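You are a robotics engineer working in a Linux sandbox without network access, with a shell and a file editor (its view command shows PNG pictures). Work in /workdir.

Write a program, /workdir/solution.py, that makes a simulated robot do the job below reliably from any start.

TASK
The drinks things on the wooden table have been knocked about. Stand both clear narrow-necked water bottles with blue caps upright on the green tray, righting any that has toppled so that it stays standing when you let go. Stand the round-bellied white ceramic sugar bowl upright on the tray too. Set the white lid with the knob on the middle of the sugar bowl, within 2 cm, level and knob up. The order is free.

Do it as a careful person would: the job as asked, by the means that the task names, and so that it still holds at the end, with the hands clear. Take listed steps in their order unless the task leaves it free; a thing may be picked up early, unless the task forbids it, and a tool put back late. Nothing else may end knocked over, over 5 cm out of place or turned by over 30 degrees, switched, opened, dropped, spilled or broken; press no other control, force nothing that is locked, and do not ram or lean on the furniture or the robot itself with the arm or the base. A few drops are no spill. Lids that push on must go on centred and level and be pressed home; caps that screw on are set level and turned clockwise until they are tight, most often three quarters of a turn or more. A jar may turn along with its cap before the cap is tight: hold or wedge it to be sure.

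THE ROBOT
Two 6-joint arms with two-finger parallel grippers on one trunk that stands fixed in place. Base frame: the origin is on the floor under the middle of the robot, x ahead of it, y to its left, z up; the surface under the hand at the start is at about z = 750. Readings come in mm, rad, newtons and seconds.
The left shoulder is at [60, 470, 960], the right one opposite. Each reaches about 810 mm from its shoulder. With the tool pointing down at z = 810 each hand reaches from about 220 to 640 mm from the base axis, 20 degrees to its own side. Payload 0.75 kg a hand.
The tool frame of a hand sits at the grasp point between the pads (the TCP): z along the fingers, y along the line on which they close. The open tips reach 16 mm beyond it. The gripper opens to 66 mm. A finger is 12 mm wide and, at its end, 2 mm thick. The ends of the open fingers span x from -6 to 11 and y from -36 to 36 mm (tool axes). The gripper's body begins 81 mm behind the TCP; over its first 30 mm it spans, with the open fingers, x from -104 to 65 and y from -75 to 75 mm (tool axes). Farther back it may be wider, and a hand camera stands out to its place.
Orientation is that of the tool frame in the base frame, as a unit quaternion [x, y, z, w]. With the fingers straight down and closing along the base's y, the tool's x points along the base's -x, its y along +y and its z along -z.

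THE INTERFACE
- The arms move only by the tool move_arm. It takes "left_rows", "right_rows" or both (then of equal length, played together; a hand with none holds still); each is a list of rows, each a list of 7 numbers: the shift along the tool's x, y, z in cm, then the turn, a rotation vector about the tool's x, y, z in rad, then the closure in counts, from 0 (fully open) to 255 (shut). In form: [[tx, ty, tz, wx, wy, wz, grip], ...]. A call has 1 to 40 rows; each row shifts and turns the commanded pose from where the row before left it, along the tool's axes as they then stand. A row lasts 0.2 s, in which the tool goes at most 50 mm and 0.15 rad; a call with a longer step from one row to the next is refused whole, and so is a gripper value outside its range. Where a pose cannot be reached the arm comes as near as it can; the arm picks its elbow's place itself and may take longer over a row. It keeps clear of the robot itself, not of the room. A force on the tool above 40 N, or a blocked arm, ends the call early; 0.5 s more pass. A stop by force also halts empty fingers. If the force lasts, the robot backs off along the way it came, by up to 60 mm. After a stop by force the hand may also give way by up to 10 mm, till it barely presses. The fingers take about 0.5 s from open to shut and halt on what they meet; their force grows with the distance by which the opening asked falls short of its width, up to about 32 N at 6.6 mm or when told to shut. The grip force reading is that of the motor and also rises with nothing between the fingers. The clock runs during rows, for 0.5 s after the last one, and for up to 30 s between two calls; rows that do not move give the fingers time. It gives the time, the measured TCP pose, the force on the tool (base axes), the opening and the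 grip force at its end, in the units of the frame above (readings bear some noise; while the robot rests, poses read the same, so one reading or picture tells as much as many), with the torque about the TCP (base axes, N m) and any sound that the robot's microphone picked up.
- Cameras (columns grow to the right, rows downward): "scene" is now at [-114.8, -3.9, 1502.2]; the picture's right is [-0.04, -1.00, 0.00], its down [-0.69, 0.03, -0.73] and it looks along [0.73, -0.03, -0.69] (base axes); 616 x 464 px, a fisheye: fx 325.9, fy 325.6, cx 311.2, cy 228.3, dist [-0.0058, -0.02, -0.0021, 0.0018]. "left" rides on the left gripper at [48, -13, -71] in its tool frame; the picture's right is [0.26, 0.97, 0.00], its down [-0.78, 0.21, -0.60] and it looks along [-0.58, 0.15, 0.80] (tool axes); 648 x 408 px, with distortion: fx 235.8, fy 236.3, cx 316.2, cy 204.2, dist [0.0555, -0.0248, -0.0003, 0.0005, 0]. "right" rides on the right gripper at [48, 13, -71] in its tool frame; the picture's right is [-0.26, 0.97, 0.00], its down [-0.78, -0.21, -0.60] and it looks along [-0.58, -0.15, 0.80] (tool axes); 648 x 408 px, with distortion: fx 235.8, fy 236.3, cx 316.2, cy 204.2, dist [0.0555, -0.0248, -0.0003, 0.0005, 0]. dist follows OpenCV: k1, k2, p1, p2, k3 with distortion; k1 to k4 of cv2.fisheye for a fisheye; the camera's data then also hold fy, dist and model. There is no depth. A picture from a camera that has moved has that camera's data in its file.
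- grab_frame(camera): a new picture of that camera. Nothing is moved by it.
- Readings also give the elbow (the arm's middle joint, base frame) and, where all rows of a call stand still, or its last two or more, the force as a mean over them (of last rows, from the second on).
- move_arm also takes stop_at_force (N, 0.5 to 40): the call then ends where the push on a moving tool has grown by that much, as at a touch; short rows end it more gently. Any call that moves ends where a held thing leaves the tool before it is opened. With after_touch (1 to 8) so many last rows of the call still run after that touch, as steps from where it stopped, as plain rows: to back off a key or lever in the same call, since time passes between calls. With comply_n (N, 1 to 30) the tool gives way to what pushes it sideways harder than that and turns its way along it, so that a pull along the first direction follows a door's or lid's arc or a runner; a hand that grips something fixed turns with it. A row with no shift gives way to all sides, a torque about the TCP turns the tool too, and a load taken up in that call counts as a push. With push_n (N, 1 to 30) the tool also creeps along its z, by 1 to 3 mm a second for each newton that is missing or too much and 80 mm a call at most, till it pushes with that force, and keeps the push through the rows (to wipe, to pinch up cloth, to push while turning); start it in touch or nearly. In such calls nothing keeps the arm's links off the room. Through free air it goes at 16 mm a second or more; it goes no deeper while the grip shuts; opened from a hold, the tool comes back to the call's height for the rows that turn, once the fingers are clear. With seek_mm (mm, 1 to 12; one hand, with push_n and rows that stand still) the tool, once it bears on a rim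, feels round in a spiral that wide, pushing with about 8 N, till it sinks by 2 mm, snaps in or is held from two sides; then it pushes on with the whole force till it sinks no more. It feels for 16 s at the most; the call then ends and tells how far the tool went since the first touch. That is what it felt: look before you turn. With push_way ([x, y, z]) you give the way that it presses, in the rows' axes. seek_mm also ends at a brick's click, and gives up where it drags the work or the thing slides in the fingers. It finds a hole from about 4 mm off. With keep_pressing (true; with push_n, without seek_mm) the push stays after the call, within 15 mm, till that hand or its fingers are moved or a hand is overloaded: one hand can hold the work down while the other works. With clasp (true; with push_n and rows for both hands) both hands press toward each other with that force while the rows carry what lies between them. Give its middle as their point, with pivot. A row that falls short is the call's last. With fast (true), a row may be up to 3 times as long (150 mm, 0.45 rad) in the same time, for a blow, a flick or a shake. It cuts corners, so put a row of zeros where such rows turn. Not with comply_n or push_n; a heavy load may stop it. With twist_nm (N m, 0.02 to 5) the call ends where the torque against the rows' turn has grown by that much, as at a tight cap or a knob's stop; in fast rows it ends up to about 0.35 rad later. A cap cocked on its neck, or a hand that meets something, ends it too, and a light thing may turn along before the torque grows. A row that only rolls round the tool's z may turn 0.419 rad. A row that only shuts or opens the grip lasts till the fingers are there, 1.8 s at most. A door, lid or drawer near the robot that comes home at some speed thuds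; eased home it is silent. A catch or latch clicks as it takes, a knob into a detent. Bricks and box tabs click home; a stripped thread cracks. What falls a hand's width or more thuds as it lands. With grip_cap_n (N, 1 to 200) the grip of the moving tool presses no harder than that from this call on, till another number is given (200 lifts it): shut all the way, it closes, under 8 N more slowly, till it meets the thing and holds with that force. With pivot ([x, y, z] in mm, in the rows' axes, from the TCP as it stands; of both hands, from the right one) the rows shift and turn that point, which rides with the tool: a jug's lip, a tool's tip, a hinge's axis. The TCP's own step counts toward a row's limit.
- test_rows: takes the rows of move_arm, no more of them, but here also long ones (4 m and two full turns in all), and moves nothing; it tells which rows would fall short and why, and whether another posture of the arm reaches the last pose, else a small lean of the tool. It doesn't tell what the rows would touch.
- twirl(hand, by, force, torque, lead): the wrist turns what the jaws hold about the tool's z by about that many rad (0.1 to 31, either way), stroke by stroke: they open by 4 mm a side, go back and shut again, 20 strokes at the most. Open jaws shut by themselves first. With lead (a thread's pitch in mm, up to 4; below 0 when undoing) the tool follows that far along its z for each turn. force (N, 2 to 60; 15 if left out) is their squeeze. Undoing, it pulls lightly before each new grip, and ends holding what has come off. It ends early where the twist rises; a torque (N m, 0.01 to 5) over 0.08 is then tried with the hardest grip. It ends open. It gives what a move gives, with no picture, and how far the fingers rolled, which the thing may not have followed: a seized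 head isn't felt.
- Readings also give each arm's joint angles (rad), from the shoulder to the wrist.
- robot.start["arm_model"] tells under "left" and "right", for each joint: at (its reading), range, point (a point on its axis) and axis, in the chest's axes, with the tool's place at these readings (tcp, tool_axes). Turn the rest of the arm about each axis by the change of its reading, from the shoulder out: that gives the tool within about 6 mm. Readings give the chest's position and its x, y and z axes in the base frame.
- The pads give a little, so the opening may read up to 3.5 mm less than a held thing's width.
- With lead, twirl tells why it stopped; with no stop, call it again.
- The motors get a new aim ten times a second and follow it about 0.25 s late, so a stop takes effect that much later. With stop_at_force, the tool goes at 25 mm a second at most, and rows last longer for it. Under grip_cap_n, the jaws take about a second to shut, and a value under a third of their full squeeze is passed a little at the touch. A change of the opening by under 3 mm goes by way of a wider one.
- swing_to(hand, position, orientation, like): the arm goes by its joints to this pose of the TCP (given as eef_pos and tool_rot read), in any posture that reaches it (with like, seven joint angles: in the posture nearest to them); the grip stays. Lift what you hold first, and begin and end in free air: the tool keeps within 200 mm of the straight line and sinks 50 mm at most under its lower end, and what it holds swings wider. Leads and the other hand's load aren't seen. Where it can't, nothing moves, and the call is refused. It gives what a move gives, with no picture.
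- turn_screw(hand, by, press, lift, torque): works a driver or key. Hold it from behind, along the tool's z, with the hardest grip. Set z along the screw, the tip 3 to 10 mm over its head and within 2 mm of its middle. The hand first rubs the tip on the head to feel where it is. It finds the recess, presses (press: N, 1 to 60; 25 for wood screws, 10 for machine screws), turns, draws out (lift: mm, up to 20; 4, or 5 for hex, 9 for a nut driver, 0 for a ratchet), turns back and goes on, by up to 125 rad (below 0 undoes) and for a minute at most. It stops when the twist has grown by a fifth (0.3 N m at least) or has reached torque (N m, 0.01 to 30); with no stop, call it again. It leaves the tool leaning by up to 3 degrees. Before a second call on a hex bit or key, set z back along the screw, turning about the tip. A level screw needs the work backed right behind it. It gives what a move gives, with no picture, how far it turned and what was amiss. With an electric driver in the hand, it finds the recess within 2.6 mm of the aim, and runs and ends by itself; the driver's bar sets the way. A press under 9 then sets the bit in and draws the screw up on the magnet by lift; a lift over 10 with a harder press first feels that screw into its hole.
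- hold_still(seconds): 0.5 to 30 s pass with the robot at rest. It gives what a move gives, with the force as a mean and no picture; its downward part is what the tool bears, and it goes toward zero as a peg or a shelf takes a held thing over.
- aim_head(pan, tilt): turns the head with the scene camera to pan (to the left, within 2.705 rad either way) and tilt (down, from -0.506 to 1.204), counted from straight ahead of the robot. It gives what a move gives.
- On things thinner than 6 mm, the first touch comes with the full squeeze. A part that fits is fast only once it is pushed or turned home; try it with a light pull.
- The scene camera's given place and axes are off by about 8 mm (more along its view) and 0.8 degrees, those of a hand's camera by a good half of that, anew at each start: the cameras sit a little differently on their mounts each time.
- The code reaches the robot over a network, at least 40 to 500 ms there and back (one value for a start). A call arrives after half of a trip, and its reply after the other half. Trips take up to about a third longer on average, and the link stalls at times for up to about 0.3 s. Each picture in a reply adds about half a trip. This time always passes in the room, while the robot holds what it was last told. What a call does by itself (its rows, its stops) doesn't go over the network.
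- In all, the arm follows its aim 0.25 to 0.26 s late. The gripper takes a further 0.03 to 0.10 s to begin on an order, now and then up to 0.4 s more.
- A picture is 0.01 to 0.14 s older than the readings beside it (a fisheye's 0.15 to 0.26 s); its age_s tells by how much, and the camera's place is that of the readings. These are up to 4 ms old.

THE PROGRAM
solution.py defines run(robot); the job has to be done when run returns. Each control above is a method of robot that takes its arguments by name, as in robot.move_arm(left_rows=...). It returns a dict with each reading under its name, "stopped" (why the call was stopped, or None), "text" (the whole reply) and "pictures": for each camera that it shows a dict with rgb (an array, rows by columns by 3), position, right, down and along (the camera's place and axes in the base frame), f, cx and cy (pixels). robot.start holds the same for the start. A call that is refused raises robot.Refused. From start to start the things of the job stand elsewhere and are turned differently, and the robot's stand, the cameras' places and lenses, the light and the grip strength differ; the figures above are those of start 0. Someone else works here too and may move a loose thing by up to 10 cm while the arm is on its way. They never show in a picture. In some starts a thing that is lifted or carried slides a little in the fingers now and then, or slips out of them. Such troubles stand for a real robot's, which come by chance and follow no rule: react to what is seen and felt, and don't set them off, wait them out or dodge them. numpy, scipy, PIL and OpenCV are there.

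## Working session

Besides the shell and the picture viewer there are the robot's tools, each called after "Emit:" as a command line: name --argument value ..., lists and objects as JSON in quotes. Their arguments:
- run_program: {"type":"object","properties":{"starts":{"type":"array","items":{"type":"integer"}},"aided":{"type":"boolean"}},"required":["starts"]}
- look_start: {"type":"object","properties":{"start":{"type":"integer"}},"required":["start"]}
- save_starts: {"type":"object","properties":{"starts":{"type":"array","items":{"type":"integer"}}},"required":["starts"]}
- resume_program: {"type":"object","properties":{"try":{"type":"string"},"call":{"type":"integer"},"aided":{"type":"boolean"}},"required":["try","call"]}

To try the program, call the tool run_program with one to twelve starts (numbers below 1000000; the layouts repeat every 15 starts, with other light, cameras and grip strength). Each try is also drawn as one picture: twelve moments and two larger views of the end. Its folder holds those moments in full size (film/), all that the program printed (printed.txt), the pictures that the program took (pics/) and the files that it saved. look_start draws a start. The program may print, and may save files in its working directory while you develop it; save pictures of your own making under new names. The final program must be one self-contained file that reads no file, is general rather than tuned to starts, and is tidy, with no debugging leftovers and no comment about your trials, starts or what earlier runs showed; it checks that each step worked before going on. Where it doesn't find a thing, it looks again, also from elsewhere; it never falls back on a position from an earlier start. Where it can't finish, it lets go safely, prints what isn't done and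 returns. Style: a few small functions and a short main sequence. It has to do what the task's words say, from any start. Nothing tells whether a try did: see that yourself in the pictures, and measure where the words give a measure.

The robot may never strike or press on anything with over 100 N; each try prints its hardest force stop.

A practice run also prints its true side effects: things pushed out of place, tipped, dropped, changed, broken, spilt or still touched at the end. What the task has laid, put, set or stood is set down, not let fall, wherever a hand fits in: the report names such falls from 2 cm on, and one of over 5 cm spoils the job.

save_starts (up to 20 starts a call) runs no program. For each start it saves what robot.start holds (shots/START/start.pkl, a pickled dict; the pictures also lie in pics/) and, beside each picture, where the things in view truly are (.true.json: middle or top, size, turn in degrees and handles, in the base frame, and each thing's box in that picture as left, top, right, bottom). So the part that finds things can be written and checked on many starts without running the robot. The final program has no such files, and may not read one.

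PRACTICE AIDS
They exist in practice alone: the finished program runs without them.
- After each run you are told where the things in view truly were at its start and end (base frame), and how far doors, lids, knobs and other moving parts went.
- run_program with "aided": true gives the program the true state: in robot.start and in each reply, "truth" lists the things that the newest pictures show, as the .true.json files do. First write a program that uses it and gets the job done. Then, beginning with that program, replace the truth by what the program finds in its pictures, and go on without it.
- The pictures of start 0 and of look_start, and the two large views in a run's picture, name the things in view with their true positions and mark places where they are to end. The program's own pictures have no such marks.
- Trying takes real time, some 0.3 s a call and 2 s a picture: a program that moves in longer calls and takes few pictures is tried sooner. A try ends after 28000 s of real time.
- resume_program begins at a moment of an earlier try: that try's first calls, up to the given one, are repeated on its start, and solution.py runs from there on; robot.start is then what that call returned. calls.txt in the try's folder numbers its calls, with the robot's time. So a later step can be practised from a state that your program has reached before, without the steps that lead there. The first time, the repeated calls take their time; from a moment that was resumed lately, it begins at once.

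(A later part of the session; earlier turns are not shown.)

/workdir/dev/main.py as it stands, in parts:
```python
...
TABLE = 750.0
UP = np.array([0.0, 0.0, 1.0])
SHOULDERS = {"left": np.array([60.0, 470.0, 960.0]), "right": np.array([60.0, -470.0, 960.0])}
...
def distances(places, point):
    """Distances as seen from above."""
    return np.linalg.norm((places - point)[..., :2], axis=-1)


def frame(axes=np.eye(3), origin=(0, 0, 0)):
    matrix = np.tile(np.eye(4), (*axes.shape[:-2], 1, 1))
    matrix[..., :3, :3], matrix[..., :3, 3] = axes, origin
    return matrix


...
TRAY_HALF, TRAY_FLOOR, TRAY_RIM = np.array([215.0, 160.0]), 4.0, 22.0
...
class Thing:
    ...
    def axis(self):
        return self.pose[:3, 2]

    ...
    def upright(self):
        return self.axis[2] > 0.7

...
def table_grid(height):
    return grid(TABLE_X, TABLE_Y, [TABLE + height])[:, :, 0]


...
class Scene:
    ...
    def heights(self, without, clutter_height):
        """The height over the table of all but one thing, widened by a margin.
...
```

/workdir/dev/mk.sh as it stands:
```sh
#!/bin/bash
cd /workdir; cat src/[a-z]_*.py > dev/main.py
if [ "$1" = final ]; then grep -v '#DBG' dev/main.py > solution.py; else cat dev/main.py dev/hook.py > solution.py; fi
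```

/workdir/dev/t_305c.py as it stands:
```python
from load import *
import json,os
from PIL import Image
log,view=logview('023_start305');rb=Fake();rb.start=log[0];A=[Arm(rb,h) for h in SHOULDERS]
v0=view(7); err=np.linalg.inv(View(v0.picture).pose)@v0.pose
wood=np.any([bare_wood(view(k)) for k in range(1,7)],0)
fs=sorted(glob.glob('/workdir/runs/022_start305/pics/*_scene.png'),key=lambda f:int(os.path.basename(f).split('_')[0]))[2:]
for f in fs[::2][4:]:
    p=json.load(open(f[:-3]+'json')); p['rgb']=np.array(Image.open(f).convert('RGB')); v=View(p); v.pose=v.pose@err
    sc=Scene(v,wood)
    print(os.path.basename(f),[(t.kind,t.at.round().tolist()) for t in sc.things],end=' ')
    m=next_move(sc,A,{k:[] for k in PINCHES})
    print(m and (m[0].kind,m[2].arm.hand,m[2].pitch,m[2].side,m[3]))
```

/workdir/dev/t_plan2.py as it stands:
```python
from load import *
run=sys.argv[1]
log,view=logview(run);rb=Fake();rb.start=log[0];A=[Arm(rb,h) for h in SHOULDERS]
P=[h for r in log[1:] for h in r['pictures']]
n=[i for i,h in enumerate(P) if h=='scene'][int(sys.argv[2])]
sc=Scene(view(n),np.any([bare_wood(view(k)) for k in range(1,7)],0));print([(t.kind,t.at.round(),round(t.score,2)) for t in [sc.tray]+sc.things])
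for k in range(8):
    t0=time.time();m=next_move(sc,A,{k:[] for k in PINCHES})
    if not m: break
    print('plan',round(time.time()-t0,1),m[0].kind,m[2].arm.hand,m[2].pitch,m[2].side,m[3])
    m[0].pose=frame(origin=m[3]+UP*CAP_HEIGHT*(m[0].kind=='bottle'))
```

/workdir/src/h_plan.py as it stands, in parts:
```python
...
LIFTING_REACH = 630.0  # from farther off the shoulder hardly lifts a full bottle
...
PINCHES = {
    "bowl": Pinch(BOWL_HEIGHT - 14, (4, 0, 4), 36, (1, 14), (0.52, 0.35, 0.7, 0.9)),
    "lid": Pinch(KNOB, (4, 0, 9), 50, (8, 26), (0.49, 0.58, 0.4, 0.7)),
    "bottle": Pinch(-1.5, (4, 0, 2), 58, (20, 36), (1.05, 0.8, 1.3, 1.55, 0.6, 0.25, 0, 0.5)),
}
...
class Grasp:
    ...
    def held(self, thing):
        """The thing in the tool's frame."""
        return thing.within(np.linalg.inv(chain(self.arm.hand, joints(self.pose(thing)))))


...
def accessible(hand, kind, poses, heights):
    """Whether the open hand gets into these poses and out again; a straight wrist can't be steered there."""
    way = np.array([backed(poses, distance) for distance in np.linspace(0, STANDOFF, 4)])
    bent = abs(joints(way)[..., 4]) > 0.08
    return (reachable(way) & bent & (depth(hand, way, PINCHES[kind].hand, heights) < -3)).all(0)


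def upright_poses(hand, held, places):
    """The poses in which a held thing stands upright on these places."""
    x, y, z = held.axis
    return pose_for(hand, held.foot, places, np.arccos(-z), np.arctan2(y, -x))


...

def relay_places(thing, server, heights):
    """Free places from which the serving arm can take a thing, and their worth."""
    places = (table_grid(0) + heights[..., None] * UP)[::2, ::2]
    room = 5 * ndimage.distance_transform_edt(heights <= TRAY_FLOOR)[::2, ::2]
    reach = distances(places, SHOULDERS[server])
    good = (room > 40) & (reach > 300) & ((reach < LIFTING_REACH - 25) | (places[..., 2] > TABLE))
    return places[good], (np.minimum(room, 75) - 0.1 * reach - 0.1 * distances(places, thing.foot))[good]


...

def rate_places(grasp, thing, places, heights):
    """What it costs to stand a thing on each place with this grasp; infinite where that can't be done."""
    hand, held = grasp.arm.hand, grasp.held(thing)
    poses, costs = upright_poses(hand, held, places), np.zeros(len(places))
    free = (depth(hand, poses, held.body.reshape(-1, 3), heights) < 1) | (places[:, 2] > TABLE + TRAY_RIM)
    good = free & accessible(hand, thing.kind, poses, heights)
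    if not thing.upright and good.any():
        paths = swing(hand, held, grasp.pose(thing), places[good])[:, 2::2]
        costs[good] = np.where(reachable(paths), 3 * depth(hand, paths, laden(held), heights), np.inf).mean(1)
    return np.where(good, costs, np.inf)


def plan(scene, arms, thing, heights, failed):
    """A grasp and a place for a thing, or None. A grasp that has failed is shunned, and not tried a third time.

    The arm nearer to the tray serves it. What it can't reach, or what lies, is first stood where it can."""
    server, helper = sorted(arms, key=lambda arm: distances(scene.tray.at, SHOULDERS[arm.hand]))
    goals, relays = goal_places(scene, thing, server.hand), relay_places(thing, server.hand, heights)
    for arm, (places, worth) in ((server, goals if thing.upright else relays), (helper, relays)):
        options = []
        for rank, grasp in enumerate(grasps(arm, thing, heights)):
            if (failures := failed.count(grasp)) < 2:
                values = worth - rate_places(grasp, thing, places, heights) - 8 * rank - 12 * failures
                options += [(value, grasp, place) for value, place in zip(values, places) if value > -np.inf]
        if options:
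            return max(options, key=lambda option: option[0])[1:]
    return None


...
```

```bash
cd /workdir; python - <<'E'
import sys; sys.path.insert(0,'dev'); from sub import *
cut('h_plan.py','def relay_places(','def rate_places(','''def all_grasps(arm, kind):
    sides = (1, -1) if kind == "bowl" else (0,)
    return [Grasp(arm, pitch, side) for pitch in PINCHES[kind].pitches for side in sides]


def relay_places(thing, server, heights):
    """Free places for a thing near the serving arm, and their worth; it should get its hand in there."""
    places = (table_grid(0) + heights[..., None] * UP)[::2, ::2]
    room = 5 * ndimage.distance_transform_edt(heights <= TRAY_FLOOR)[::2, ::2]
    reach = distances(places, SHOULDERS[server.hand])
    good = (room > 40) & (reach > 300) & ((reach < LIFTING_REACH - 25) | (places[..., 2] > TABLE))
    blocked, standing = good.copy(), replace(thing, pose=frame(origin=thing.at))
    for grasp in all_grasps(server, thing.kind):
        poses = upright_poses(server.hand, grasp.held(standing), places[blocked])
        blocked[blocked] = ~accessible(server.hand, thing.kind, poses, heights)
    blocked = ndimage.binary_dilation(blocked, iterations=2)
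    if thing.upright:
        good &= ~blocked & (distances(places, thing.at) > 40)
    return places[good], (np.minimum(room, 75) - 0.1 * reach - 0.1 * distances(places, thing.foot) - 20 * blocked)[good]


def grasps(arm, thing, heights):
    """The ways in which an arm can take a thing so that it can stand it upright."""
    for grasp in all_grasps(arm, thing.kind):
        pose, tip = grasp.pose(thing), -grasp.held(thing).axis[2]
        liftable = thing.kind != "bottle" or (-0.3 < tip < 0.85 and pose[1] < LIFTING_REACH)
        if liftable and accessible(arm.hand, thing.kind, pose, heights):
            yield grasp


''')
sub('h_plan.py','relay_places(thing, server.hand, heights)','relay_places(thing, server, heights)')
E
dev/mk.sh; cd dev; timeout 500 python t_305c.py | head -8
```

```text
356_scene.png [('bowl', [532.0, 298.0, 750.0]), ('lid', [366.0, 44.0, 750.0]), ('bottle', [325.0, -344.0, 959.0]), ('bottle', [337.0, -201.0, 782.0])] ('lid', 'left', 0.49, 0, array([532. , 297.7, 808. ]))
431_scene.png [('bowl', [532.0, 298.0, 750.0]), ('lid', [369.0, 45.0, 750.0]), ('bottle', [337.0, -201.0, 782.0])] ('lid', 'left', 0.49, 0, array([532. , 297.8, 808. ]))
487_scene.png [('bowl', [532.0, 298.0, 750.0]), ('lid', [369.0, 45.0, 750.0]), ('bottle', [337.0, -201.0, 782.0])] ('lid', 'left', 0.49, 0, array([531.9, 297.6, 808. ]))
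540_scene.png [('bowl', [532.0, 298.0, 750.0]), ('bottle', [672.0, 313.0, 959.0])] None
573_scene.png [('bowl', [532.0, 298.0, 750.0]), ('lid', [405.0, 101.0, 750.0]), ('bottle', [312.0, 216.0, 959.0]), ('bottle', [672.0, 313.0, 959.0])] ('lid', 'right', 0.58, 0, array([370.,  30., 750.]))
628_scene.png [('bowl', [532.0, 298.0, 750.0]), ('lid', [368.0, 114.0, 750.0]), ('bottle', [312.0, 217.0, 959.0]), ('bottle', [672.0, 313.0, 959.0])] ('lid', 'right', 0.7, 0, array([370.,  30., 750.]))
679_scene.png [('bowl', [532.0, 298.0, 750.0]), ('lid', [368.0, 116.0, 750.0]), ('bottle', [312.0, 217.0, 959.0]), ('bottle', [672.0, 313.0, 959.0])] ('lid', 'right', 0.7, 0, array([370.,  30., 750.]))
735_scene.png [('bowl', [532.0, 298.0, 750.0]), ('lid', [368.0, 114.0, 750.0]), ('bottle', [312.0, 216.0, 959.0]), ('bottle', [672.0, 313.0, 959.0])] ('lid', 'right', 0.7, 0, array([370.,  30., 750.]))
```

```bash
cd /workdir; python - <<'E'
import sys; sys.path.insert(0,'dev'); from sub import *
cut('h_plan.py','def all_grasps(','def rate_places(','''def righting_grasps(arm, thing):
    """The grasps in which a thing can be held upright."""
    sides = (1, -1) if thing.kind == "bowl" else (0,)
    every = [Grasp(arm, pitch, side) for pitch in PINCHES[thing.kind].pitches for side in sides]
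    return [grasp for grasp in every if thing.kind != "bottle" or -0.85 < grasp.held(thing).axis[2] < 0.3]


def free_grasps(arm, thing, heights):
    """The grasps with which an arm can take a thing from where it is."""
    for grasp in righting_grasps(arm, thing):
        pose = grasp.pose(thing)
        if (thing.kind != "bottle" or pose[1] < LIFTING_REACH) and accessible(arm.hand, thing.kind, pose, heights):
            yield grasp


def takeable(arm, kind, places, heights):
    """Whether an arm could get its hand round a thing that stood on each of these places."""
    sample = Thing(kind, frame(origin=SHOULDERS[arm.hand] + [400, 0, -100]))
    return np.any([accessible(arm.hand, kind, upright_poses(arm.hand, grasp.held(sample), places), heights)
                   for grasp in righting_grasps(arm, sample)], 0)


def relay_places(thing, server, heights):
    """Free places from which the serving arm can take a thing, and their worth."""
    places = (table_grid(0) + heights[..., None] * UP)[::2, ::2]
    room = 5 * ndimage.distance_transform_edt(heights <= TRAY_FLOOR)[::2, ::2]
    reach, way = distances(places, SHOULDERS[server.hand]), distances(places, thing.foot)
    good = (room > 40) & (reach > 300) & ((reach < LIFTING_REACH - 25) | (places[..., 2] > TABLE))
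    cramped = np.zeros_like(good)
    cramped[good] = ~takeable(server, thing.kind, places[good], heights)
    cramped = ndimage.binary_dilation(cramped, iterations=2)
    if thing.upright:
        good &= ~cramped & (way > 40)
    return places[good], (np.minimum(room, 75) - 0.1 * reach - 0.1 * way - 20 * cramped)[good]


''')
sub('h_plan.py','enumerate(grasps(arm','enumerate(free_grasps(arm')
E
dev/mk.sh; cd dev; timeout 500 python t_305c.py | sed -n '5,6p'; for r in 018_start0 018_start1 018_start2 018_start3 018_start5 021_start206 023_start304 023_start305; do echo $r; python t_plan2.py $r 1; done
```

```text
573_scene.png [('bowl', [532.0, 298.0, 750.0]), ('lid', [405.0, 101.0, 750.0]), ('bottle', [312.0, 216.0, 959.0]), ('bottle', [672.0, 313.0, 959.0])] ('lid', 'right', 0.58, 0, array([370.,  30., 750.]))
628_scene.png [('bowl', [532.0, 298.0, 750.0]), ('lid', [368.0, 114.0, 750.0]), ('bottle', [312.0, 217.0, 959.0]), ('bottle', [672.0, 313.0, 959.0])] ('lid', 'right', 0.7, 0, array([370.,  30., 750.]))
018_start0
[('tray', array([706., 209., 750.]), np.float64(0.83)), ('bowl', array([415., 275., 750.]), np.float64(0.93)), ('lid', array([358.,  99., 750.]), np.float64(0.9)), ('bottle', array([ 320., -262.,  959.]), np.float64(0.95)), ('bottle', array([ 350., -151.,  782.]), np.float64(0.91))]
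plan 0.2 bowl left 0.52 1 [620. 320. 754.]
plan 0.1 lid left 0.49 0 [620. 320. 812.]
plan 0.1 bottle right 0.8 0 [470.  30. 750.]
plan 0.1 bottle left 1.3 0 [760. 340. 754.]
plan 0.3 bottle right 0.25 0 [310. -10. 750.]
plan 0.1 bottle left 0.8 0 [660. 190. 754.]
018_start1
[('tray', array([577., 228., 750.]), np.float64(0.92)), ('bowl', array([307., 323., 750.]), np.float64(0.74)), ('lid', array([349.,  99., 750.]), np.float64(0.64)), ('bottle', array([ 277., -174.,  959.]), np.float64(0.93)), ('bottle', array([ 339., -152.,  782.]), np.float64(0.5))]
plan 0.1 bowl left 0.35 1 [510. 350. 754.]
plan 0.1 lid left 0.49 0 [510. 350. 812.]
plan 0.1 bottle right 0.8 0 [270. 170. 750.]
plan 0.1 bottle left 0.8 0 [650. 350. 754.]
018_start2
[('tray', array([651., 155., 750.]), np.float64(0.86)), ('bowl', array([348., 314., 750.]), np.float64(0.94)), ('lid', array([349.,  50., 750.]), np.float64(0.85)), ('bottle', array([ 286., -324.,  960.]), np.float64(0.97)), ('bottle', array([ 343., -201.,  782.]), np.float64(0.51))]
plan 0.2 bowl left 0.35 1 [570. 270. 754.]
plan 0.1 lid left 0.49 0 [570. 270. 812.]
plan 0.2 bottle right 0.8 0 [290. 160. 750.]
plan 0.1 bottle left 0.8 0 [700. 290. 754.]
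plan 0.4 bottle right 0.25 0 [300. -80. 750.]
plan 0.2 bottle left 0.8 0 [650. 160. 754.]
018_start3
[('tray', array([674., 157., 750.]), np.float64(0.81)), ('bowl', array([277., 210., 750.]), np.float64(0.77)), ('lid', array([347.,  44., 750.]), np.float64(0.85)), ('bottle', array([ 233., -336.,  960.]), np.float64(0.96)), ('bottle', array([ 337., -207.,  782.]), np.float64(0.83))]
plan 0.2 bowl left 0.35 1 [540. 190. 754.]
plan 0.1 lid left 0.49 0 [540. 190. 812.]
plan 0.1 bottle right 0.8 0 [270. 110. 750.]
plan 0.1 bottle left 0.8 0 [680. 230. 754.]
plan 0.3 bottle right 0.25 0 [290. -70. 750.]
plan 0.1 bottle left 0.8 0 [600.  70. 754.]
018_start5
[('tray', array([602., 171., 750.]), np.float64(0.84)), ('bowl', array([273., 259., 750.]), np.float64(0.83)), ('lid', array([346.,  43., 750.]), np.float64(0.81)), ('bottle', array([ 322., -350.,  960.]), np.float64(0.95)), ('bottle', array([ 335., -207.,  782.]), np.float64(0.76))]
plan 0.2 bowl left 0.35 1 [520. 290. 754.]
plan 0.1 lid left 0.49 0 [520. 290. 812.]
plan 0.1 bottle right 0.8 0 [280. 130. 750.]
plan 0.1 bottle left 0.8 0 [660. 300. 754.]
plan 0.3 bottle right 0.25 0 [290. -70. 750.]
plan 0.1 bottle left 0.8 0 [600. 180. 754.]
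021_start206
[('tray', array([709., 213., 750.]), np.float64(0.79)), ('bowl', array([296., 382., 750.]), np.float64(0.84)), ('lid', array([398.,  99., 750.]), np.float64(0.82)), ('bottle', array([ 361., -139.,  959.]), np.float64(0.89))]
plan 0.3 bowl left 0.35 1 [580. 270. 754.]
plan 0.1 lid left 0.49 0 [580. 270. 812.]
plan 0.2 bottle right 0.8 0 [300. -10. 750.]
plan 0.2 bottle left 0.8 0 [710. 280. 754.]
023_start304
[('tray', array([570., 268., 750.]), np.float64(0.8)), ('bowl', array([311., 371., 750.]), np.float64(0.92)), ('lid', array([348., 148., 750.]), np.float64(0.78)), ('bottle', array([ 234., -286.,  959.]), np.float64(0.98)), ('bottle', array([ 341., -102.,  782.]), np.float64(0.89))]
plan 0.2 bowl left 0.35 1 [500. 390. 754.]
plan 0.1 lid left 0.49 0 [500. 390. 812.]
plan 0.1 bottle right 0.8 0 [ 260. -100.  750.]
plan 0.1 bottle left 0.8 0 [640. 400. 754.]
plan 0.2 bottle right 0.25 0 [280.  60. 750.]
plan 0.1 bottle left 0.8 0 [500. 250. 754.]
023_start305
[('tray', array([601., 180., 750.]), np.float64(0.89)), ('bowl', array([271., 265., 750.]), np.float64(0.81)), ('lid', array([346.,  50., 750.]), np.float64(0.83)), ('bottle', array([ 325., -344.,  960.]), np.float64(0.95)), ('bottle', array([ 337., -201.,  782.]), np.float64(0.7))]
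plan 0.2 bowl left 0.35 1 [520. 300. 754.]
plan 0.1 lid left 0.49 0 [520. 300. 812.]
plan 0.1 bottle right 0.8 0 [280. 140. 750.]
plan 0.1 bottle left 0.8 0 [660. 310. 754.]
plan 0.3 bottle right 0.25 0 [290. -70. 750.]
plan 0.1 bottle left 0.8 0 [560. 170. 754.]
```

Emit:
run_program --starts '[305,205,400,401,402,403,404,405]'

```text
start 305: the program ran to its end; ended at 711 s after 388 calls; force stops 0; side effects: none; picture: runs/024_start305/film.png
truly, at the start (base frame, mm): water bottle middle [340.0, -100.0, 782.0], turned 1.0 degrees; canteen tray top [608.0, 179.0, 754.0], turned -86.0 degrees; water bottle middle [331.0, -347.0, 856.0], turned -165.0 degrees; sugar bowl middle [276.0, 264.0, 782.0], turned -23.0 degrees; sugar bowl lid middle [351.0, 48.0, 768.0], turned -90.0 degrees; lid middle [331.0, -347.0, 960.0], turned -165.0 degrees; lid middle [343.0, -203.0, 782.0], turned 1.0 degrees; paper cup middle [270.0, 490.0, 805.0], turned -110.0 degrees; cup lid middle [478.0, -240.0, 765.0], turned -68.0 degrees; cup lid middle [478.0, -240.0, 759.0], turned 75.0 degrees; cup lid middle [481.0, -302.0, 782.0], turned -161.0 degrees; cup lid middle [567.0, -266.0, 771.0], turned -166.0 degrees
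truly, at the end (base frame, mm): water bottle middle [540.0, 144.0, 860.0], turned 74.0 degrees; canteen tray top [608.0, 179.0, 754.0], turned -86.0 degrees; water bottle middle [676.0, 308.0, 860.0], turned -78.0 degrees; sugar bowl middle [542.0, 296.0, 786.0], turned -2.0 degrees; sugar bowl lid middle [542.0, 297.0, 830.0], turned -58.0 degrees; small basket lid middle [500.0, 696.0, 1036.0], turned -88.0 degrees; paper cup middle [270.0, 490.0, 805.0], turned -110.0 degrees; small lidded basket middle [500.0, 696.0, 992.0], turned -88.0 degrees; medium basket lid middle [500.0, 688.0, 948.0], turned -94.0 degrees; paper cup middle [250.0, 650.0, 805.0], turned -90.0 degrees; medium lidded basket middle [500.0, 688.0, 898.0], turned -94.0 degrees; large basket lid middle [500.0, 680.0, 849.0], turned -87.0 degrees; near box clip middle [624.0, 552.0, 911.0], turned to -0.0 degrees (shut 0.0, open 100.0); cup lid middle [478.0, -535.0, 765.0], turned -110.0 degrees; cup lid middle [478.0, -535.0, 759.0], turned -83.0 degrees; cup lid middle [481.0, -302.0, 782.0], turned -161.0 degrees
truly, parts that move: near box clip turns from 0 (shut) to 100 (open) degrees: -0 at the start, -0 to -0 on the way, -0 at the end
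moves|['bowll', 'lidl', 'bottr', 'bottl', 'bottr', 'bottl']

start 205: the program ran to its end; ended at 1208 s after 525 calls; force stops 0; side effects: none; picture: runs/024_start205/film.png
truly, at the start (base frame, mm): water bottle middle [343.0, -49.0, 782.0], turned 2.0 degrees; canteen tray top [664.0, 148.0, 754.0], turned -7.0 degrees; water bottle middle [318.0, -188.0, 856.0], turned -96.0 degrees; sugar bowl middle [315.0, 279.0, 782.0], turned 28.0 degrees; sugar bowl lid middle [351.0, 98.0, 768.0], turned -90.0 degrees; lid middle [318.0, -188.0, 960.0], turned -96.0 degrees; lid middle [347.0, -153.0, 782.0], turned 2.0 degrees; cup lid middle [478.0, -190.0, 765.0], turned -68.0 degrees; cup lid middle [478.0, -190.0, 759.0], turned 75.0 degrees; cup lid middle [481.0, -252.0, 782.0], turned -161.0 degrees; cup lid middle [567.0, -216.0, 771.0], turned -166.0 degrees; cup lid middle [478.0, -285.0, 759.0], turned 123.0 degrees; cup lid middle [609.0, -133.0, 765.0], turned -143.0 degrees; cup lid middle [609.0, -133.0, 759.0], turned 141.0 degrees; cup lid middle [582.0, -274.0, 799.0], turned -157.0 degrees; cup lid middle [590.0, -238.0, 759.0], turned -179.0 degrees
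truly, at the end (base frame, mm): water bottle middle [604.0, 88.0, 860.0], turned 72.0 degrees; canteen tray top [664.0, 148.0, 754.0], turned -7.0 degrees; water bottle middle [703.0, 207.0, 860.0], turned -46.0 degrees; sugar bowl middle [557.0, 216.0, 786.0], turned 31.0 degrees; sugar bowl lid middle [557.0, 216.0, 830.0], turned -68.0 degrees; paper cup middle [270.0, 540.0, 805.0], turned -110.0 degrees; small basket lid middle [500.0, 746.0, 1036.0], turned -88.0 degrees; small lidded basket middle [500.0, 746.0, 992.0], turned -88.0 degrees; medium basket lid middle [500.0, 738.0, 948.0], turned -94.0 degrees; cup lid middle [478.0, -485.0, 765.0], turned -110.0 degrees; paper cup middle [250.0, 700.0, 805.0], turned -90.0 degrees; cup lid middle [478.0, -485.0, 759.0], turned -83.0 degrees; medium lidded basket middle [500.0, 738.0, 898.0], turned -94.0 degrees; cup lid middle [507.0, -578.0, 782.0], turned -75.0 degrees; cup lid middle [560.0, -510.0, 801.0], turned -154.0 degrees; near box clip middle [624.0, 602.0, 911.0], turned to -0.0 degrees (shut 0.0, open 100.0)
truly, parts that move: near box clip turns from 0 (shut) to 100 (open) degrees: -0 at the start, -0 to -0 on the way, -0 at the end
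moves|['bowll', 'bowll', 'lidl', 'bottr', 'bottl', 'bottr', 'bottl']|Trying again: the bowl is not where it was

start 400: the program ran to its end; ended at 822 s after 380 calls; force stops 0; side effects: none; picture: runs/024_start400/film.png
truly, at the start (base frame, mm): water bottle middle [343.0, -49.0, 782.0], turned 2.0 degrees; canteen tray top [664.0, 148.0, 754.0], turned -7.0 degrees; water bottle middle [318.0, -188.0, 856.0], turned -96.0 degrees; sugar bowl middle [315.0, 279.0, 782.0], turned 28.0 degrees; sugar bowl lid middle [351.0, 98.0, 768.0], turned -90.0 degrees; lid middle [318.0, -188.0, 960.0], turned -96.0 degrees; lid middle [347.0, -153.0, 782.0], turned 2.0 degrees; cup lid middle [478.0, -190.0, 765.0], turned -68.0 degrees; cup lid middle [478.0, -190.0, 759.0], turned 75.0 degrees; cup lid middle [481.0, -252.0, 782.0], turned -161.0 degrees; cup lid middle [567.0, -216.0, 771.0], turned -166.0 degrees; cup lid middle [478.0, -285.0, 759.0], turned 123.0 degrees; cup lid middle [609.0, -133.0, 765.0], turned -143.0 degrees; cup lid middle [609.0, -133.0, 759.0], turned 141.0 degrees; paper cup middle [270.0, 540.0, 805.0], turned -110.0 degrees; cup lid middle [582.0, -274.0, 799.0], turned -157.0 degrees
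truly, at the end (base frame, mm): water bottle middle [703.0, 209.0, 860.0], turned 98.0 degrees; canteen tray top [664.0, 148.0, 754.0], turned -7.0 degrees; water bottle middle [548.0, 95.0, 860.0], turned -61.0 degrees; sugar bowl middle [560.0, 229.0, 786.0], turned 37.0 degrees; sugar bowl lid middle [560.0, 229.0, 830.0], turned -67.0 degrees; paper cup middle [270.0, 540.0, 805.0], turned -110.0 degrees; small basket lid middle [500.0, 746.0, 1036.0], turned -88.0 degrees; small lidded basket middle [500.0, 746.0, 992.0], turned -88.0 degrees; medium basket lid middle [500.0, 738.0, 948.0], turned -94.0 degrees; paper cup middle [250.0, 700.0, 805.0], turned -90.0 degrees; cup lid middle [478.0, -485.0, 765.0], turned -110.0 degrees; cup lid middle [478.0, -485.0, 759.0], turned -83.0 degrees; medium lidded basket middle [500.0, 738.0, 898.0], turned -94.0 degrees; cup lid middle [507.0, -578.0, 782.0], turned -75.0 degrees; cup lid middle [560.0, -510.0, 801.0], turned -154.0 degrees; near box clip middle [624.0, 602.0, 911.0], turned to -0.0 degrees (shut 0.0, open 100.0)
truly, parts that move: near box clip turns from 0 (shut) to 100 (open) degrees: -0 at the start, -0 to -0 on the way, -0 at the end
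moves|['bowll', 'lidl', 'bottr', 'bottl', 'bottr', 'bottl']|STOP left [  -0.9  320.9 1082.     1.3   -0. ] 215.0 t: out of reach

start 401: the program ran to its end; ended at 793 s after 416 calls; force stops 0; side effects: none; picture: runs/024_start401/film.png
truly, at the start (base frame, mm): water bottle middle [416.0, -50.0, 782.0], turned -170.0 degrees; canteen tray top [714.0, 215.0, 754.0], turned -176.0 degrees; water bottle middle [366.0, -139.0, 856.0], turned 165.0 degrees; sugar bowl middle [300.0, 385.0, 782.0], turned -44.0 degrees; sugar bowl lid middle [401.0, 100.0, 768.0], turned -91.0 degrees; lid middle [366.0, -139.0, 960.0], turned 165.0 degrees; lid middle [435.0, -152.0, 782.0], turned -170.0 degrees; cup lid middle [528.0, -190.0, 765.0], turned -68.0 degrees; cup lid middle [528.0, -190.0, 759.0], turned 75.0 degrees; cup lid middle [531.0, -252.0, 782.0], turned -161.0 degrees; paper cup middle [320.0, 540.0, 805.0], turned -110.0 degrees; cup lid middle [528.0, -285.0, 759.0], turned 123.0 degrees; cup lid middle [617.0, -216.0, 771.0], turned -166.0 degrees; cup lid middle [659.0, -133.0, 765.0], turned -143.0 degrees; cup lid middle [659.0, -133.0, 759.0], turned 141.0 degrees; cup lid middle [632.0, -274.0, 799.0], turned -157.0 degrees
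truly, at the end (base frame, mm): water bottle middle [650.0, 144.0, 860.0], turned 61.0 degrees; canteen tray top [714.0, 215.0, 754.0], turned -176.0 degrees; water bottle middle [741.0, 286.0, 860.0], turned -140.0 degrees; sugar bowl middle [591.0, 268.0, 786.0], turned -47.0 degrees; sugar bowl lid middle [592.0, 267.0, 830.0], turned -67.0 degrees; paper cup middle [320.0, 540.0, 805.0], turned -110.0 degrees; small basket lid middle [550.0, 746.0, 1036.0], turned -88.0 degrees; small lidded basket middle [550.0, 746.0, 992.0], turned -88.0 degrees; paper cup middle [300.0, 700.0, 805.0], turned -90.0 degrees; medium basket lid middle [550.0, 738.0, 948.0], turned -94.0 degrees; cup lid middle [528.0, -485.0, 765.0], turned -110.0 degrees; cup lid middle [528.0, -485.0, 759.0], turned -83.0 degrees; medium lidded basket middle [550.0, 738.0, 898.0], turned -94.0 degrees; cup lid middle [557.0, -578.0, 782.0], turned -75.0 degrees
truly, parts that move: near box clip turns from 0 (shut) to 100 (open) degrees: -0 at the start, -0 to -0 on the way, -0 at the end
moves|['bowll', 'lidl', 'bottr', 'bottl', 'bottr', 'bottl']|STOP left [  -1.   345.7 1099.5    1.3    0. ] 247.0 t: out of reach

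start 402: the program ran to its end; ended at 894 s after 456 calls; force stops 0; side effects: none; picture: runs/024_start402/film.png
truly, at the start (base frame, mm): water bottle middle [347.0, -49.0, 781.0], turned 3.0 degrees; canteen tray top [660.0, 206.0, 754.0], turned -105.0 degrees; water bottle middle [305.0, -133.0, 856.0], turned -105.0 degrees; sugar bowl middle [274.0, 417.0, 782.0], turned 68.0 degrees; sugar bowl lid middle [351.0, 98.0, 768.0], turned -90.0 degrees; lid middle [305.0, -133.0, 960.0], turned -105.0 degrees; lid middle [352.0, -153.0, 781.0], turned 3.0 degrees; paper cup middle [270.0, 540.0, 805.0], turned -110.0 degrees; near box clip middle [624.0, 602.0, 911.0], turned to -0.0 degrees (shut 0.0, open 100.0); small basket lid middle [500.0, 746.0, 1036.0], turned -88.0 degrees; small lidded basket middle [500.0, 746.0, 992.0], turned -88.0 degrees; cup lid middle [478.0, -190.0, 765.0], turned -68.0 degrees; medium basket lid middle [500.0, 738.0, 948.0], turned -94.0 degrees; cup lid middle [478.0, -190.0, 759.0], turned 75.0 degrees; medium lidded basket middle [500.0, 738.0, 898.0], turned -94.0 degrees; cup lid middle [481.0, -252.0, 782.0], turned -161.0 degrees
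truly, at the end (base frame, mm): water bottle middle [693.0, 259.0, 860.0], turned 107.0 degrees; canteen tray top [660.0, 206.0, 754.0], turned -105.0 degrees; water bottle middle [595.0, 201.0, 860.0], turned -64.0 degrees; sugar bowl middle [627.0, 335.0, 786.0], turned 72.0 degrees; sugar bowl lid middle [627.0, 335.0, 830.0], turned -53.0 degrees; paper cup middle [270.0, 540.0, 805.0], turned -110.0 degrees; small basket lid middle [500.0, 746.0, 1036.0], turned -88.0 degrees; small lidded basket middle [500.0, 746.0, 992.0], turned -88.0 degrees; medium basket lid middle [500.0, 738.0, 948.0], turned -94.0 degrees; cup lid middle [478.0, -485.0, 765.0], turned -110.0 degrees; paper cup middle [250.0, 700.0, 805.0], turned -90.0 degrees; medium lidded basket middle [500.0, 738.0, 898.0], turned -94.0 degrees; near box clip middle [624.0, 602.0, 911.0], turned to -0.0 degrees (shut 0.0, open 100.0); cup lid middle [478.0, -485.0, 759.0], turned -83.0 degrees; cup lid middle [507.0, -578.0, 782.0], turned -75.0 degrees; cup lid middle [560.0, -510.0, 801.0], turned -154.0 degrees
truly, parts that move: near box clip turns from 0 (shut) to 100 (open) degrees: -0 at the start, -0 to -0 on the way, -0 at the end
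moves|['bowll', 'lidl', 'bottr', 'bottl', 'bottr', 'bottl']

start 403: the program ran to its end; ended at 739 s after 367 calls; force stops 0; side effects: none; picture: runs/024_start403/film.png
truly, at the start (base frame, mm): water bottle middle [340.0, 0.0, 782.0], turned 1.0 degrees; canteen tray top [591.0, 245.0, 754.0], turned -89.0 degrees; water bottle middle [300.0, -200.0, 856.0], turned 179.0 degrees; sugar bowl middle [282.0, 337.0, 782.0], turned 120.0 degrees; sugar bowl lid middle [351.0, 148.0, 768.0], turned -90.0 degrees; lid middle [300.0, -200.0, 960.0], turned 179.0 degrees; lid middle [343.0, -103.0, 782.0], turned 1.0 degrees; cup lid middle [478.0, -140.0, 765.0], turned -68.0 degrees; cup lid middle [478.0, -140.0, 759.0], turned 75.0 degrees; cup lid middle [481.0, -202.0, 782.0], turned -161.0 degrees; cup lid middle [567.0, -166.0, 771.0], turned -166.0 degrees; cup lid middle [478.0, -235.0, 759.0], turned 123.0 degrees; cup lid middle [609.0, -83.0, 765.0], turned -143.0 degrees; cup lid middle [609.0, -83.0, 759.0], turned 141.0 degrees; cup lid middle [582.0, -224.0, 799.0], turned -157.0 degrees; paper cup middle [270.0, 590.0, 805.0], turned -110.0 degrees
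truly, at the end (base frame, mm): water bottle middle [534.0, 224.0, 860.0], turned 76.0 degrees; canteen tray top [591.0, 245.0, 754.0], turned -89.0 degrees; water bottle middle [658.0, 376.0, 860.0], turned -116.0 degrees; sugar bowl middle [525.0, 358.0, 786.0], turned 135.0 degrees; sugar bowl lid middle [526.0, 358.0, 830.0], turned -57.0 degrees; paper cup middle [270.0, 590.0, 805.0], turned -110.0 degrees; lid middle [534.0, 224.0, 964.0], turned 76.0 degrees; small basket lid middle [500.0, 796.0, 1036.0], turned -88.0 degrees; lid middle [658.0, 376.0, 964.0], turned -116.0 degrees; cup lid middle [478.0, -435.0, 765.0], turned -110.0 degrees; small lidded basket middle [500.0, 796.0, 992.0], turned -88.0 degrees; cup lid middle [507.0, -528.0, 782.0], turned -75.0 degrees; cup lid middle [478.0, -435.0, 759.0], turned -83.0 degrees; medium basket lid middle [500.0, 788.0, 948.0], turned -94.0 degrees; cup lid middle [478.0, -551.0, 759.0], turned -41.0 degrees; cup lid middle [560.0, -460.0, 801.0], turned -154.0 degrees
truly, parts that move: near box clip turns from 0 (shut) to 100 (open) degrees: -0 at the start, -0 to -0 on the way, -0 at the end
moves|['bowll', 'lidl', 'bottr', 'bottl', 'bottr', 'bottl']

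start 404: the program ran to its end; ended at 901 s after 407 calls; force stops 0; side effects: none; picture: runs/024_start404/film.png
truly, at the start (base frame, mm): water bottle middle [340.0, -100.0, 782.0], turned 1.0 degrees; canteen tray top [691.0, 201.0, 754.0], turned -1.0 degrees; water bottle middle [298.0, -360.0, 856.0], turned -89.0 degrees; sugar bowl middle [303.0, 251.0, 782.0], turned 119.0 degrees; sugar bowl lid middle [351.0, 48.0, 768.0], turned -90.0 degrees; lid middle [298.0, -360.0, 960.0], turned -89.0 degrees; lid middle [343.0, -203.0, 782.0], turned 1.0 degrees; cup lid middle [478.0, -240.0, 765.0], turned -68.0 degrees; cup lid middle [478.0, -240.0, 759.0], turned 75.0 degrees; cup lid middle [481.0, -302.0, 782.0], turned -161.0 degrees; cup lid middle [567.0, -266.0, 771.0], turned -166.0 degrees; cup lid middle [478.0, -335.0, 759.0], turned 123.0 degrees; cup lid middle [609.0, -183.0, 765.0], turned -143.0 degrees; cup lid middle [609.0, -183.0, 759.0], turned 141.0 degrees; cup lid middle [582.0, -324.0, 799.0], turned -157.0 degrees; cup lid middle [590.0, -288.0, 759.0], turned -179.0 degrees
truly, at the end (base frame, mm): water bottle middle [573.0, 151.0, 860.0], turned 102.0 degrees; canteen tray top [691.0, 201.0, 754.0], turned -1.0 degrees; water bottle middle [716.0, 286.0, 860.0], turned 2.0 degrees; sugar bowl middle [578.0, 278.0, 786.0], turned 135.0 degrees; sugar bowl lid middle [579.0, 277.0, 830.0], turned -68.0 degrees; small basket lid middle [500.0, 696.0, 1036.0], turned -88.0 degrees; small lidded basket middle [500.0, 696.0, 992.0], turned -88.0 degrees; paper cup middle [270.0, 490.0, 805.0], turned -110.0 degrees; medium basket lid middle [500.0, 688.0, 948.0], turned -94.0 degrees; medium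 lidded basket middle [500.0, 688.0, 898.0], turned -94.0 degrees; paper cup middle [250.0, 650.0, 805.0], turned -90.0 degrees; near box clip middle [624.0, 552.0, 911.0], turned to -0.0 degrees (shut 0.0, open 100.0); large basket lid middle [500.0, 680.0, 849.0], turned -87.0 degrees; cup lid middle [478.0, -535.0, 765.0], turned -110.0 degrees; cup lid middle [478.0, -535.0, 759.0], turned -83.0 degrees; cup lid middle [560.0, -560.0, 801.0], turned -154.0 degrees
truly, parts that move: near box clip turns from 0 (shut) to 100 (open) degrees: -0 at the start, -0 to -0 on the way, -0 at the end
moves|['bowll', 'lidl', 'lidl', 'bottr', 'bottl', 'bottr', 'bottl']|STOP left [ -1.  502.6 809.5   0.5   0. ] 409.0 t: stopped in row 1 (left hand): the held |Trying again: the lid is not in the left hand|STOP right [   1.1  498.3 1102.     1.2    0. ] 372.0 rt: out of reach

start 405: the program ran to its end; ended at 814 s after 386 calls; force stops 0; side effects: none; picture: runs/024_start405/film.png
truly, at the start (base frame, mm): water bottle middle [340.0, -50.0, 782.0], turned 1.0 degrees; canteen tray top [702.0, 209.0, 754.0], turned 96.0 degrees; water bottle middle [314.0, -265.0, 856.0], turned 145.0 degrees; sugar bowl middle [409.0, 275.0, 782.0], turned -71.0 degrees; sugar bowl lid middle [351.0, 98.0, 768.0], turned -90.0 degrees; lid middle [314.0, -265.0, 960.0], turned 145.0 degrees; lid middle [343.0, -153.0, 782.0], turned 1.0 degrees; cup lid middle [478.0, -190.0, 765.0], turned -68.0 degrees; cup lid middle [478.0, -190.0, 759.0], turned 75.0 degrees; paper cup middle [270.0, 540.0, 805.0], turned -110.0 degrees; cup lid middle [481.0, -252.0, 782.0], turned -161.0 degrees; cup lid middle [478.0, -285.0, 759.0], turned 123.0 degrees;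 cup lid middle [567.0, -216.0, 771.0], turned -166.0 degrees; cup lid middle [609.0, -133.0, 765.0], turned -143.0 degrees; cup lid middle [609.0, -133.0, 759.0], turned 141.0 degrees
truly, at the end (base frame, mm): water bottle middle [736.0, 324.0, 860.0], turned 113.0 degrees; canteen tray top [702.0, 209.0, 754.0], turned 96.0 degrees; water bottle middle [642.0, 193.0, 860.0], turned -156.0 degrees; sugar bowl middle [622.0, 319.0, 786.0], turned -61.0 degrees; sugar bowl lid middle [623.0, 319.0, 830.0], turned -57.0 degrees; paper cup middle [270.0, 540.0, 805.0], turned -110.0 degrees; small basket lid middle [500.0, 746.0, 1036.0], turned -88.0 degrees; small lidded basket middle [500.0, 746.0, 992.0], turned -88.0 degrees; medium basket lid middle [500.0, 738.0, 948.0], turned -94.0 degrees; cup lid middle [478.0, -485.0, 765.0], turned -110.0 degrees; paper cup middle [250.0, 700.0, 805.0], turned -90.0 degrees; cup lid middle [478.0, -485.0, 759.0], turned -83.0 degrees; medium lidded basket middle [500.0, 738.0, 898.0], turned -94.0 degrees; cup lid middle [507.0, -578.0, 782.0], turned -75.0 degrees; near box clip middle [624.0, 602.0, 911.0], turned to -0.0 degrees (shut 0.0, open 100.0); cup lid middle [560.0, -510.0, 801.0], turned -154.0 degrees
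truly, parts that move: near box clip turns from 0 (shut) to 100 (open) degrees: -0 at the start, -0 to -0 on the way, -0 at the end
moves|['bowll', 'lidl', 'bottr', 'bottl', 'bottr', 'bottl']
```

```bash
cd /workdir; grep -n -A32 '^move lid' runs/024_start404/out.txt | head -64 | cut -c1-170; for s in 400 401 404; do echo == $s; grep -B4 -A4 'out of reach' runs/024_start$s/out.txt | cut -c1-150; done
```

```text
23:move lid left pitch 0.49 side 0 to [571. 287. 808.]
24-  see lid [-7.6 -3.8 -0.5] 0.98 [ 0.3  0.9 57. ] err [-0.8  0.1 -1.1]
25-  see lid [-0.1  1.4 -0.6] 0.96 [ 0.5  0.8 57. ] err [-0.2  0.1 -1.2]
26-  see lid [-0.6 -0.3  0.1] 0.86 [ 0.8  0.5 57. ] err [ 1.  -0.2 -0.8]
27-  gripped 18.3 err [0.4 1.8 0.4]
28-  path: lift 22.0 unreachable 0 n 24
29-STOP left [ -1.  502.6 809.5   0.5   0. ] 409.0 t: stopped in row 1 (left hand): the held thi
30-Trying again: the lid is not in the left hand
31-    released [-1.5  3.1  6.5]
32-survey tray[681, 208, 750]0.74 bowl[571, 287, 750]1.08 lid[344, 55, 750]0.84 bottle[290, -349, 960]0.90 bottle[336, -194, 782]0.68
33:move lid left pitch 0.58 side 0 to [571. 287. 808.]
34-  see lid [-8.  -3.2 -0.6] 0.96 [ 0.4  0.8 57. ] err [-0.4 -0.7 -0.7]
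35-  see lid [-1.1  0.4 -0.3] 0.90 [ 0.6  0.8 57. ] err [-0.8 -0.8 -1. ]
36-  see lid [ 0.7 -0.5  0.3] 0.85 [ 0.8  0.7 57. ] err [ 0.1  1.  -0.1]
37-  gripped 18.2 err [1.5 2.4 2. ]
38-  path: lift 22.0 unreachable 0 n 24
39-    carry 18.2 [-0.1  1.8  2.1] F [ -3.   3. -10.] D 393.0 sag 0
40-    carry 18.2 [-1.6  1.6  1.5] F [ 11. -13.  -6.] D 370.0 sag 0
41-    carry 18.2 [-0.   0.6  0.5] F [ 10. -11.  -9.] D 353.0 sag 0
42-    carry 18.2 [-0.1 -0.2  0.2] F [10. -9. -8.] D 349.0 sag 0
43-    carry 18.2 [ 0.1 -0.9  0.4] F [ -3.   1. -11.] D 352.0 sag 0
44-    carry 18.2 [-0.3  0.4  0.7] F [-14.   7.   2.] D 364.0 sag 0
45-    carry 18.2 [-0.8 -0.4 -0.3] F [-14.   8.   2.] D 387.0 sag 0
46-    carry 18.2 [-0.7 -1.1 -1.9] F [-15.  10.   3.] D 411.0 sag 0
47-    carry 18.2 [ 0.8 -0.3 -0.9] F [-15.   8.   2.] D 424.0 sag 0
48-  lid in hand [-1.6  0.5 -5.8] [ 1.1  1.5 57. ] 0.79 bowl [560.9 279.7 750.1] 0.84
49-    down [ 1.4  1.2  0.8  3.5  7.  11.7] [-0.2  4.8 11.7]
50-    over seat 0.2
51-    released [ 0.1  0.2 -1. ]
52-  see lid [-4.4 -9.5 -0.1] 0.93 [ 1.4  0.  57. ] err [1.8 2.9 4.2]
53-survey tray[681, 209, 750]0.76 bowl[576, 286, 750]1.12 lid[576, 286, 808]inf bottle[290, -349, 960]0.90 bottle[336, -194, 782]0.69
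54-move bottle right pitch 0.8 side 0 to [290. 100. 750.]
55-  see bottle [ 5.4 -6.8  2.2] 0.96 [ 0.5  0.3 57. ] err [-0.7 -0.2 -0.2]
56-  see bottle [ 0.4 -0.2 -0.3] 0.97 [ 1.   0.7 57. ] err [ 0.  -0.2 -0.5]
57-  see bottle [ 0.8  0.1 -0.3] 0.96 [ 0.7  0.1 57. ] err [ 0.2  0.4 -0.3]
58-  gripped 30.2 err [-0.  -0.3 -0.4]
59-  path: lift 10.0 unreachable 0 n 46
60-    carry 30.2 [-0.1 -1.4 -1.8] F [13.  7. -2.] D 195.0 sag 0
61-    carry 30.2 [-0.4 -1.3 -4.3] F [-9. -7. -7.] D 204.0 sag 0
62-    carry 30.2 [ 0.1 -1.2 -0.3] F [-11.  -7.  -6.] D 213.0 sag 0
63-    carry 30.2 [-1.3  0.7  0.3] F [ -8. -10. -10.] D 218.0 sag 0
64-    carry 30.2 [-0.4  2.1  1.5] F [ -8.  -9. -11.] D 228.0 sag 0
65-    carry 30.2 [-0.6  0.7 -1.1] F [ -6. -12. -10.] D 250.0 sag 0
== 400
    down [-1.4  0.   0.5  1.2  4.1  8.5 12.4] [ 0.1  0.7 12.4]
    released [-0.6 -0.   0.2]
survey tray[664, 137, 750]0.81 bowl[569, 222, 750]1.05 lid[569, 222, 808]inf bottle[312, 146, 960]0.92 bottle[554, 87, 959]0.91
move bottle left pitch 1.3 side 0 to [710. 200. 754.]
STOP left [  -0.9  320.9 1082.     1.3   -0. ] 215.0 t: out of reach
  see bottle [-2.8 -2.4 -1.3] 0.93 [ 0.3  0.1 57. ] err [0.3 0.2 0.1]
  see bottle [0.2 1.6 0.3] 0.94 [-0.3  0.6 57. ] err [0.6 0.5 0.3]
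  see bottle [0.4 0.6 0.1] 0.72 [-0.6  0.6 57. ] err [-0.5 -0.1  0.6]
  gripped 29.4 err [ 0.7  0.4 -0.7]
== 401
    down [-1.5 -0.4 -0.4  0.4  3.8  8.3 12.8] [ 0.3  1.  12.8]
    released [-0.3  0.2 -0.1]
survey tray[710, 213, 750]0.79 bowl[593, 268, 750]1.09 lid[593, 268, 808]inf bottle[301, 110, 960]0.94 bottle[433, -152, 782]0.57
move bottle left pitch 1.3 side 0 to [730. 280. 754.]
STOP left [  -1.   345.7 1099.5    1.3    0. ] 247.0 t: out of reach
  see bottle [-2.6  2.4 -1.3] 0.95 [-0.  -0.2 57. ] err [ 1.1 -0.5 -0.7]
  see bottle [ 0.2 -0.8 -0.8] 0.91 [ 0.2 -0.2 57. ] err [0.8 0.3 0.3]
  see bottle [-1.2  3.2 -0.7] 0.76 [ 1.6 -1.4 57. ] err [ 0.6 -1.2  0.5]
  gripped 30.2 err [ 0.1 -0.7 -1.4]
== 404
  pivot -2 59.0 55.0
  tray [ 0.3 -1.7 -0. ] 0.61 0.5755578388966085
    down [-1.7 -1.2  0.5  2.2  6.7 10.2] [-1.3  0.3 10.2]
    released [ 1.4 -0.4 -0.5]
STOP right [   1.1  498.3 1102.     1.2    0. ] 372.0 rt: out of reach
survey tray[682, 209, 750]0.71 bowl[576, 286, 750]1.01 lid[576, 286, 808]inf bottle[288, 97, 959]0.97 bottle[709, 293, 959]0.93
move bottle left pitch 0.8 side 0 to [560. 150. 754.]
  see bottle [-2.6  0.9 -2.7] 0.97 [ 0.7 -0.8 57. ] err [-0.6 -0.2 -0.1]
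  see bottle [-0.2 -0.5  0.7] 0.98 [ 1.1 -0.9 57. ] err [ 0.1  0.8 -0. ]
```

```bash
cd /workdir; grep -h -E 'calib|over seat|lid in hand|pivot|missing' runs/024_*/out.txt | cut -c1-170; grep -h -A1 'down' runs/024_*/out.txt | grep -c down
```

```text
calib [[-1.2, -0.3, 0.7, 0.7, -3.1, 1.4], [-0.1, 0.7, 0.1, -1.8, 1.1, 0.0]] [99, 100, 100, 100, 93, 93, 95]
  missing ['a bottle']
  missing ['a bottle']
  missing ['a bottle']
  missing ['a bottle']
  missing ['a bottle']
  missing ['a bottle']
  missing ['a bottle']
  missing ['a bottle']
  missing ['a bottle']
  missing ['a bottle']
  missing ['a bottle']
  missing ['a bottle']
  missing ['a bottle']
  missing ['a bottle']
  missing ['a bottle']
  missing ['a bottle']
  missing ['a bottle']
  missing ['a bottle']
  lid in hand [ 0.9 -0.6  1.1] [-1.2  1.4 57. ] 0.8 bowl [558.5 211.1 752.1] 0.89
    over seat 1.8
  missing ['a bottle']
  missing ['a bottle']
  missing ['a bottle']
  missing ['a bottle']
  missing ['a bottle']
  missing ['a bottle']
  pivot -8 82.0 33.0
  pivot -1 90.0 90.0
calib [[-0.1, -0.7, 1.4, -2.3, -1.9, 2.2], [0.6, -0.2, 0.8, -2.4, 1.2, 3.1]] [96, 100, 93, 94, 100, 95, 95]
  lid in hand [-0.6  0.3 -0.6] [-1.   1.5 57. ] 0.79 bowl [535.9 289.2 752.5] 0.84
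    over seat 2.2
  pivot -12 64.0 17.0
  pivot -5 82.0 55.0
calib [[-1.7, -0.0, 0.2, 1.0, -2.8, 1.0], [0.5, 0.1, 0.6, -2.4, 1.2, 0.9]] [100, 100, 96, 94, 97, 81, 98]
  lid in hand [ 0.5 -0.3  1. ] [-0.8  1.  57. ] 0.81 bowl [557.  220.  751.8] 0.84
    over seat 2.8
  pivot -11 42.0 25.0
  pivot 6 38.0 34.0
calib [[0.3, -0.5, 1.1, -1.8, -0.7, -0.7], [0.4, -0.2, 0.7, -0.3, -0.5, 0.4]] [100, 100, 91, 99, 93, 95, 97]
  missing ['a bottle']
  missing ['a bottle']
  lid in hand [-0.4  0.3  0.9] [-1.   0.9 57. ] 0.82 bowl [584.8 266.9 753. ] 0.85
    over seat 4.3
  missing ['a bottle']
  pivot -8 71.0 22.0
  pivot -1 73.0 71.0
calib [[0.2, -0.6, 0.8, -2.1, 1.9, -1.3], [0.3, -0.6, 1.0, 0.9, 1.7, -3.9]] [100, 100, 99, 99, 97, 94, 96]
  missing ['a bottle']
  missing ['a bottle']
  missing ['a bottle']
  missing ['a bottle']
  missing ['a bottle']
  missing ['a bottle']
  lid in hand [-1.3  0.6 -0.5] [-0.2  0.9 57. ] 0.81 bowl [613.5 330.  755.8] 0.83
    over seat 0.8
  missing ['a bottle']
  missing ['a bottle']
  missing ['a bottle']
  pivot 4 52.0 47.0
calib [[-1.0, -0.1, 0.8, 1.5, 0.4, -2.8], [0.7, 0.3, 0.3, -1.4, 1.2, -0.7]] [99, 100, 96, 95, 97, 96, 85]
  lid in hand [0.3 0.2 0.1] [-1.   0.2 57. ] 0.86 bowl [513.7 356.6 750.9] 0.85
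    over seat 1.0
  pivot -4 59.0 50.0
calib [[-1.5, -0.3, 1.7, 4.1, 0.4, -1.3], [-0.1, -0.1, -0.4, 2.7, 0.2, 1.0]] [75, 100, 100, 93, 83, 92, 98]
  lid in hand [-1.6  0.5 -5.8] [ 1.1  1.5 57. ] 0.79 bowl [560.9 279.7 750.1] 0.84
    over seat 0.2
  pivot -2 59.0 55.0
calib [[-1.3, -0.5, 1.5, 3.8, -3.1, 4.1], [0.8, 0.0, 0.5, 0.2, -3.4, 1.3]] [97, 99, 96, 99, 99, 87, 97]
  lid in hand [ 0.9 -0.3  0.5] [-1.7  1.5 57. ] 0.82 bowl [623.7 320.8 751.2] 0.84
    over seat 0.4
  pivot -7 34.0 3.0
48
```

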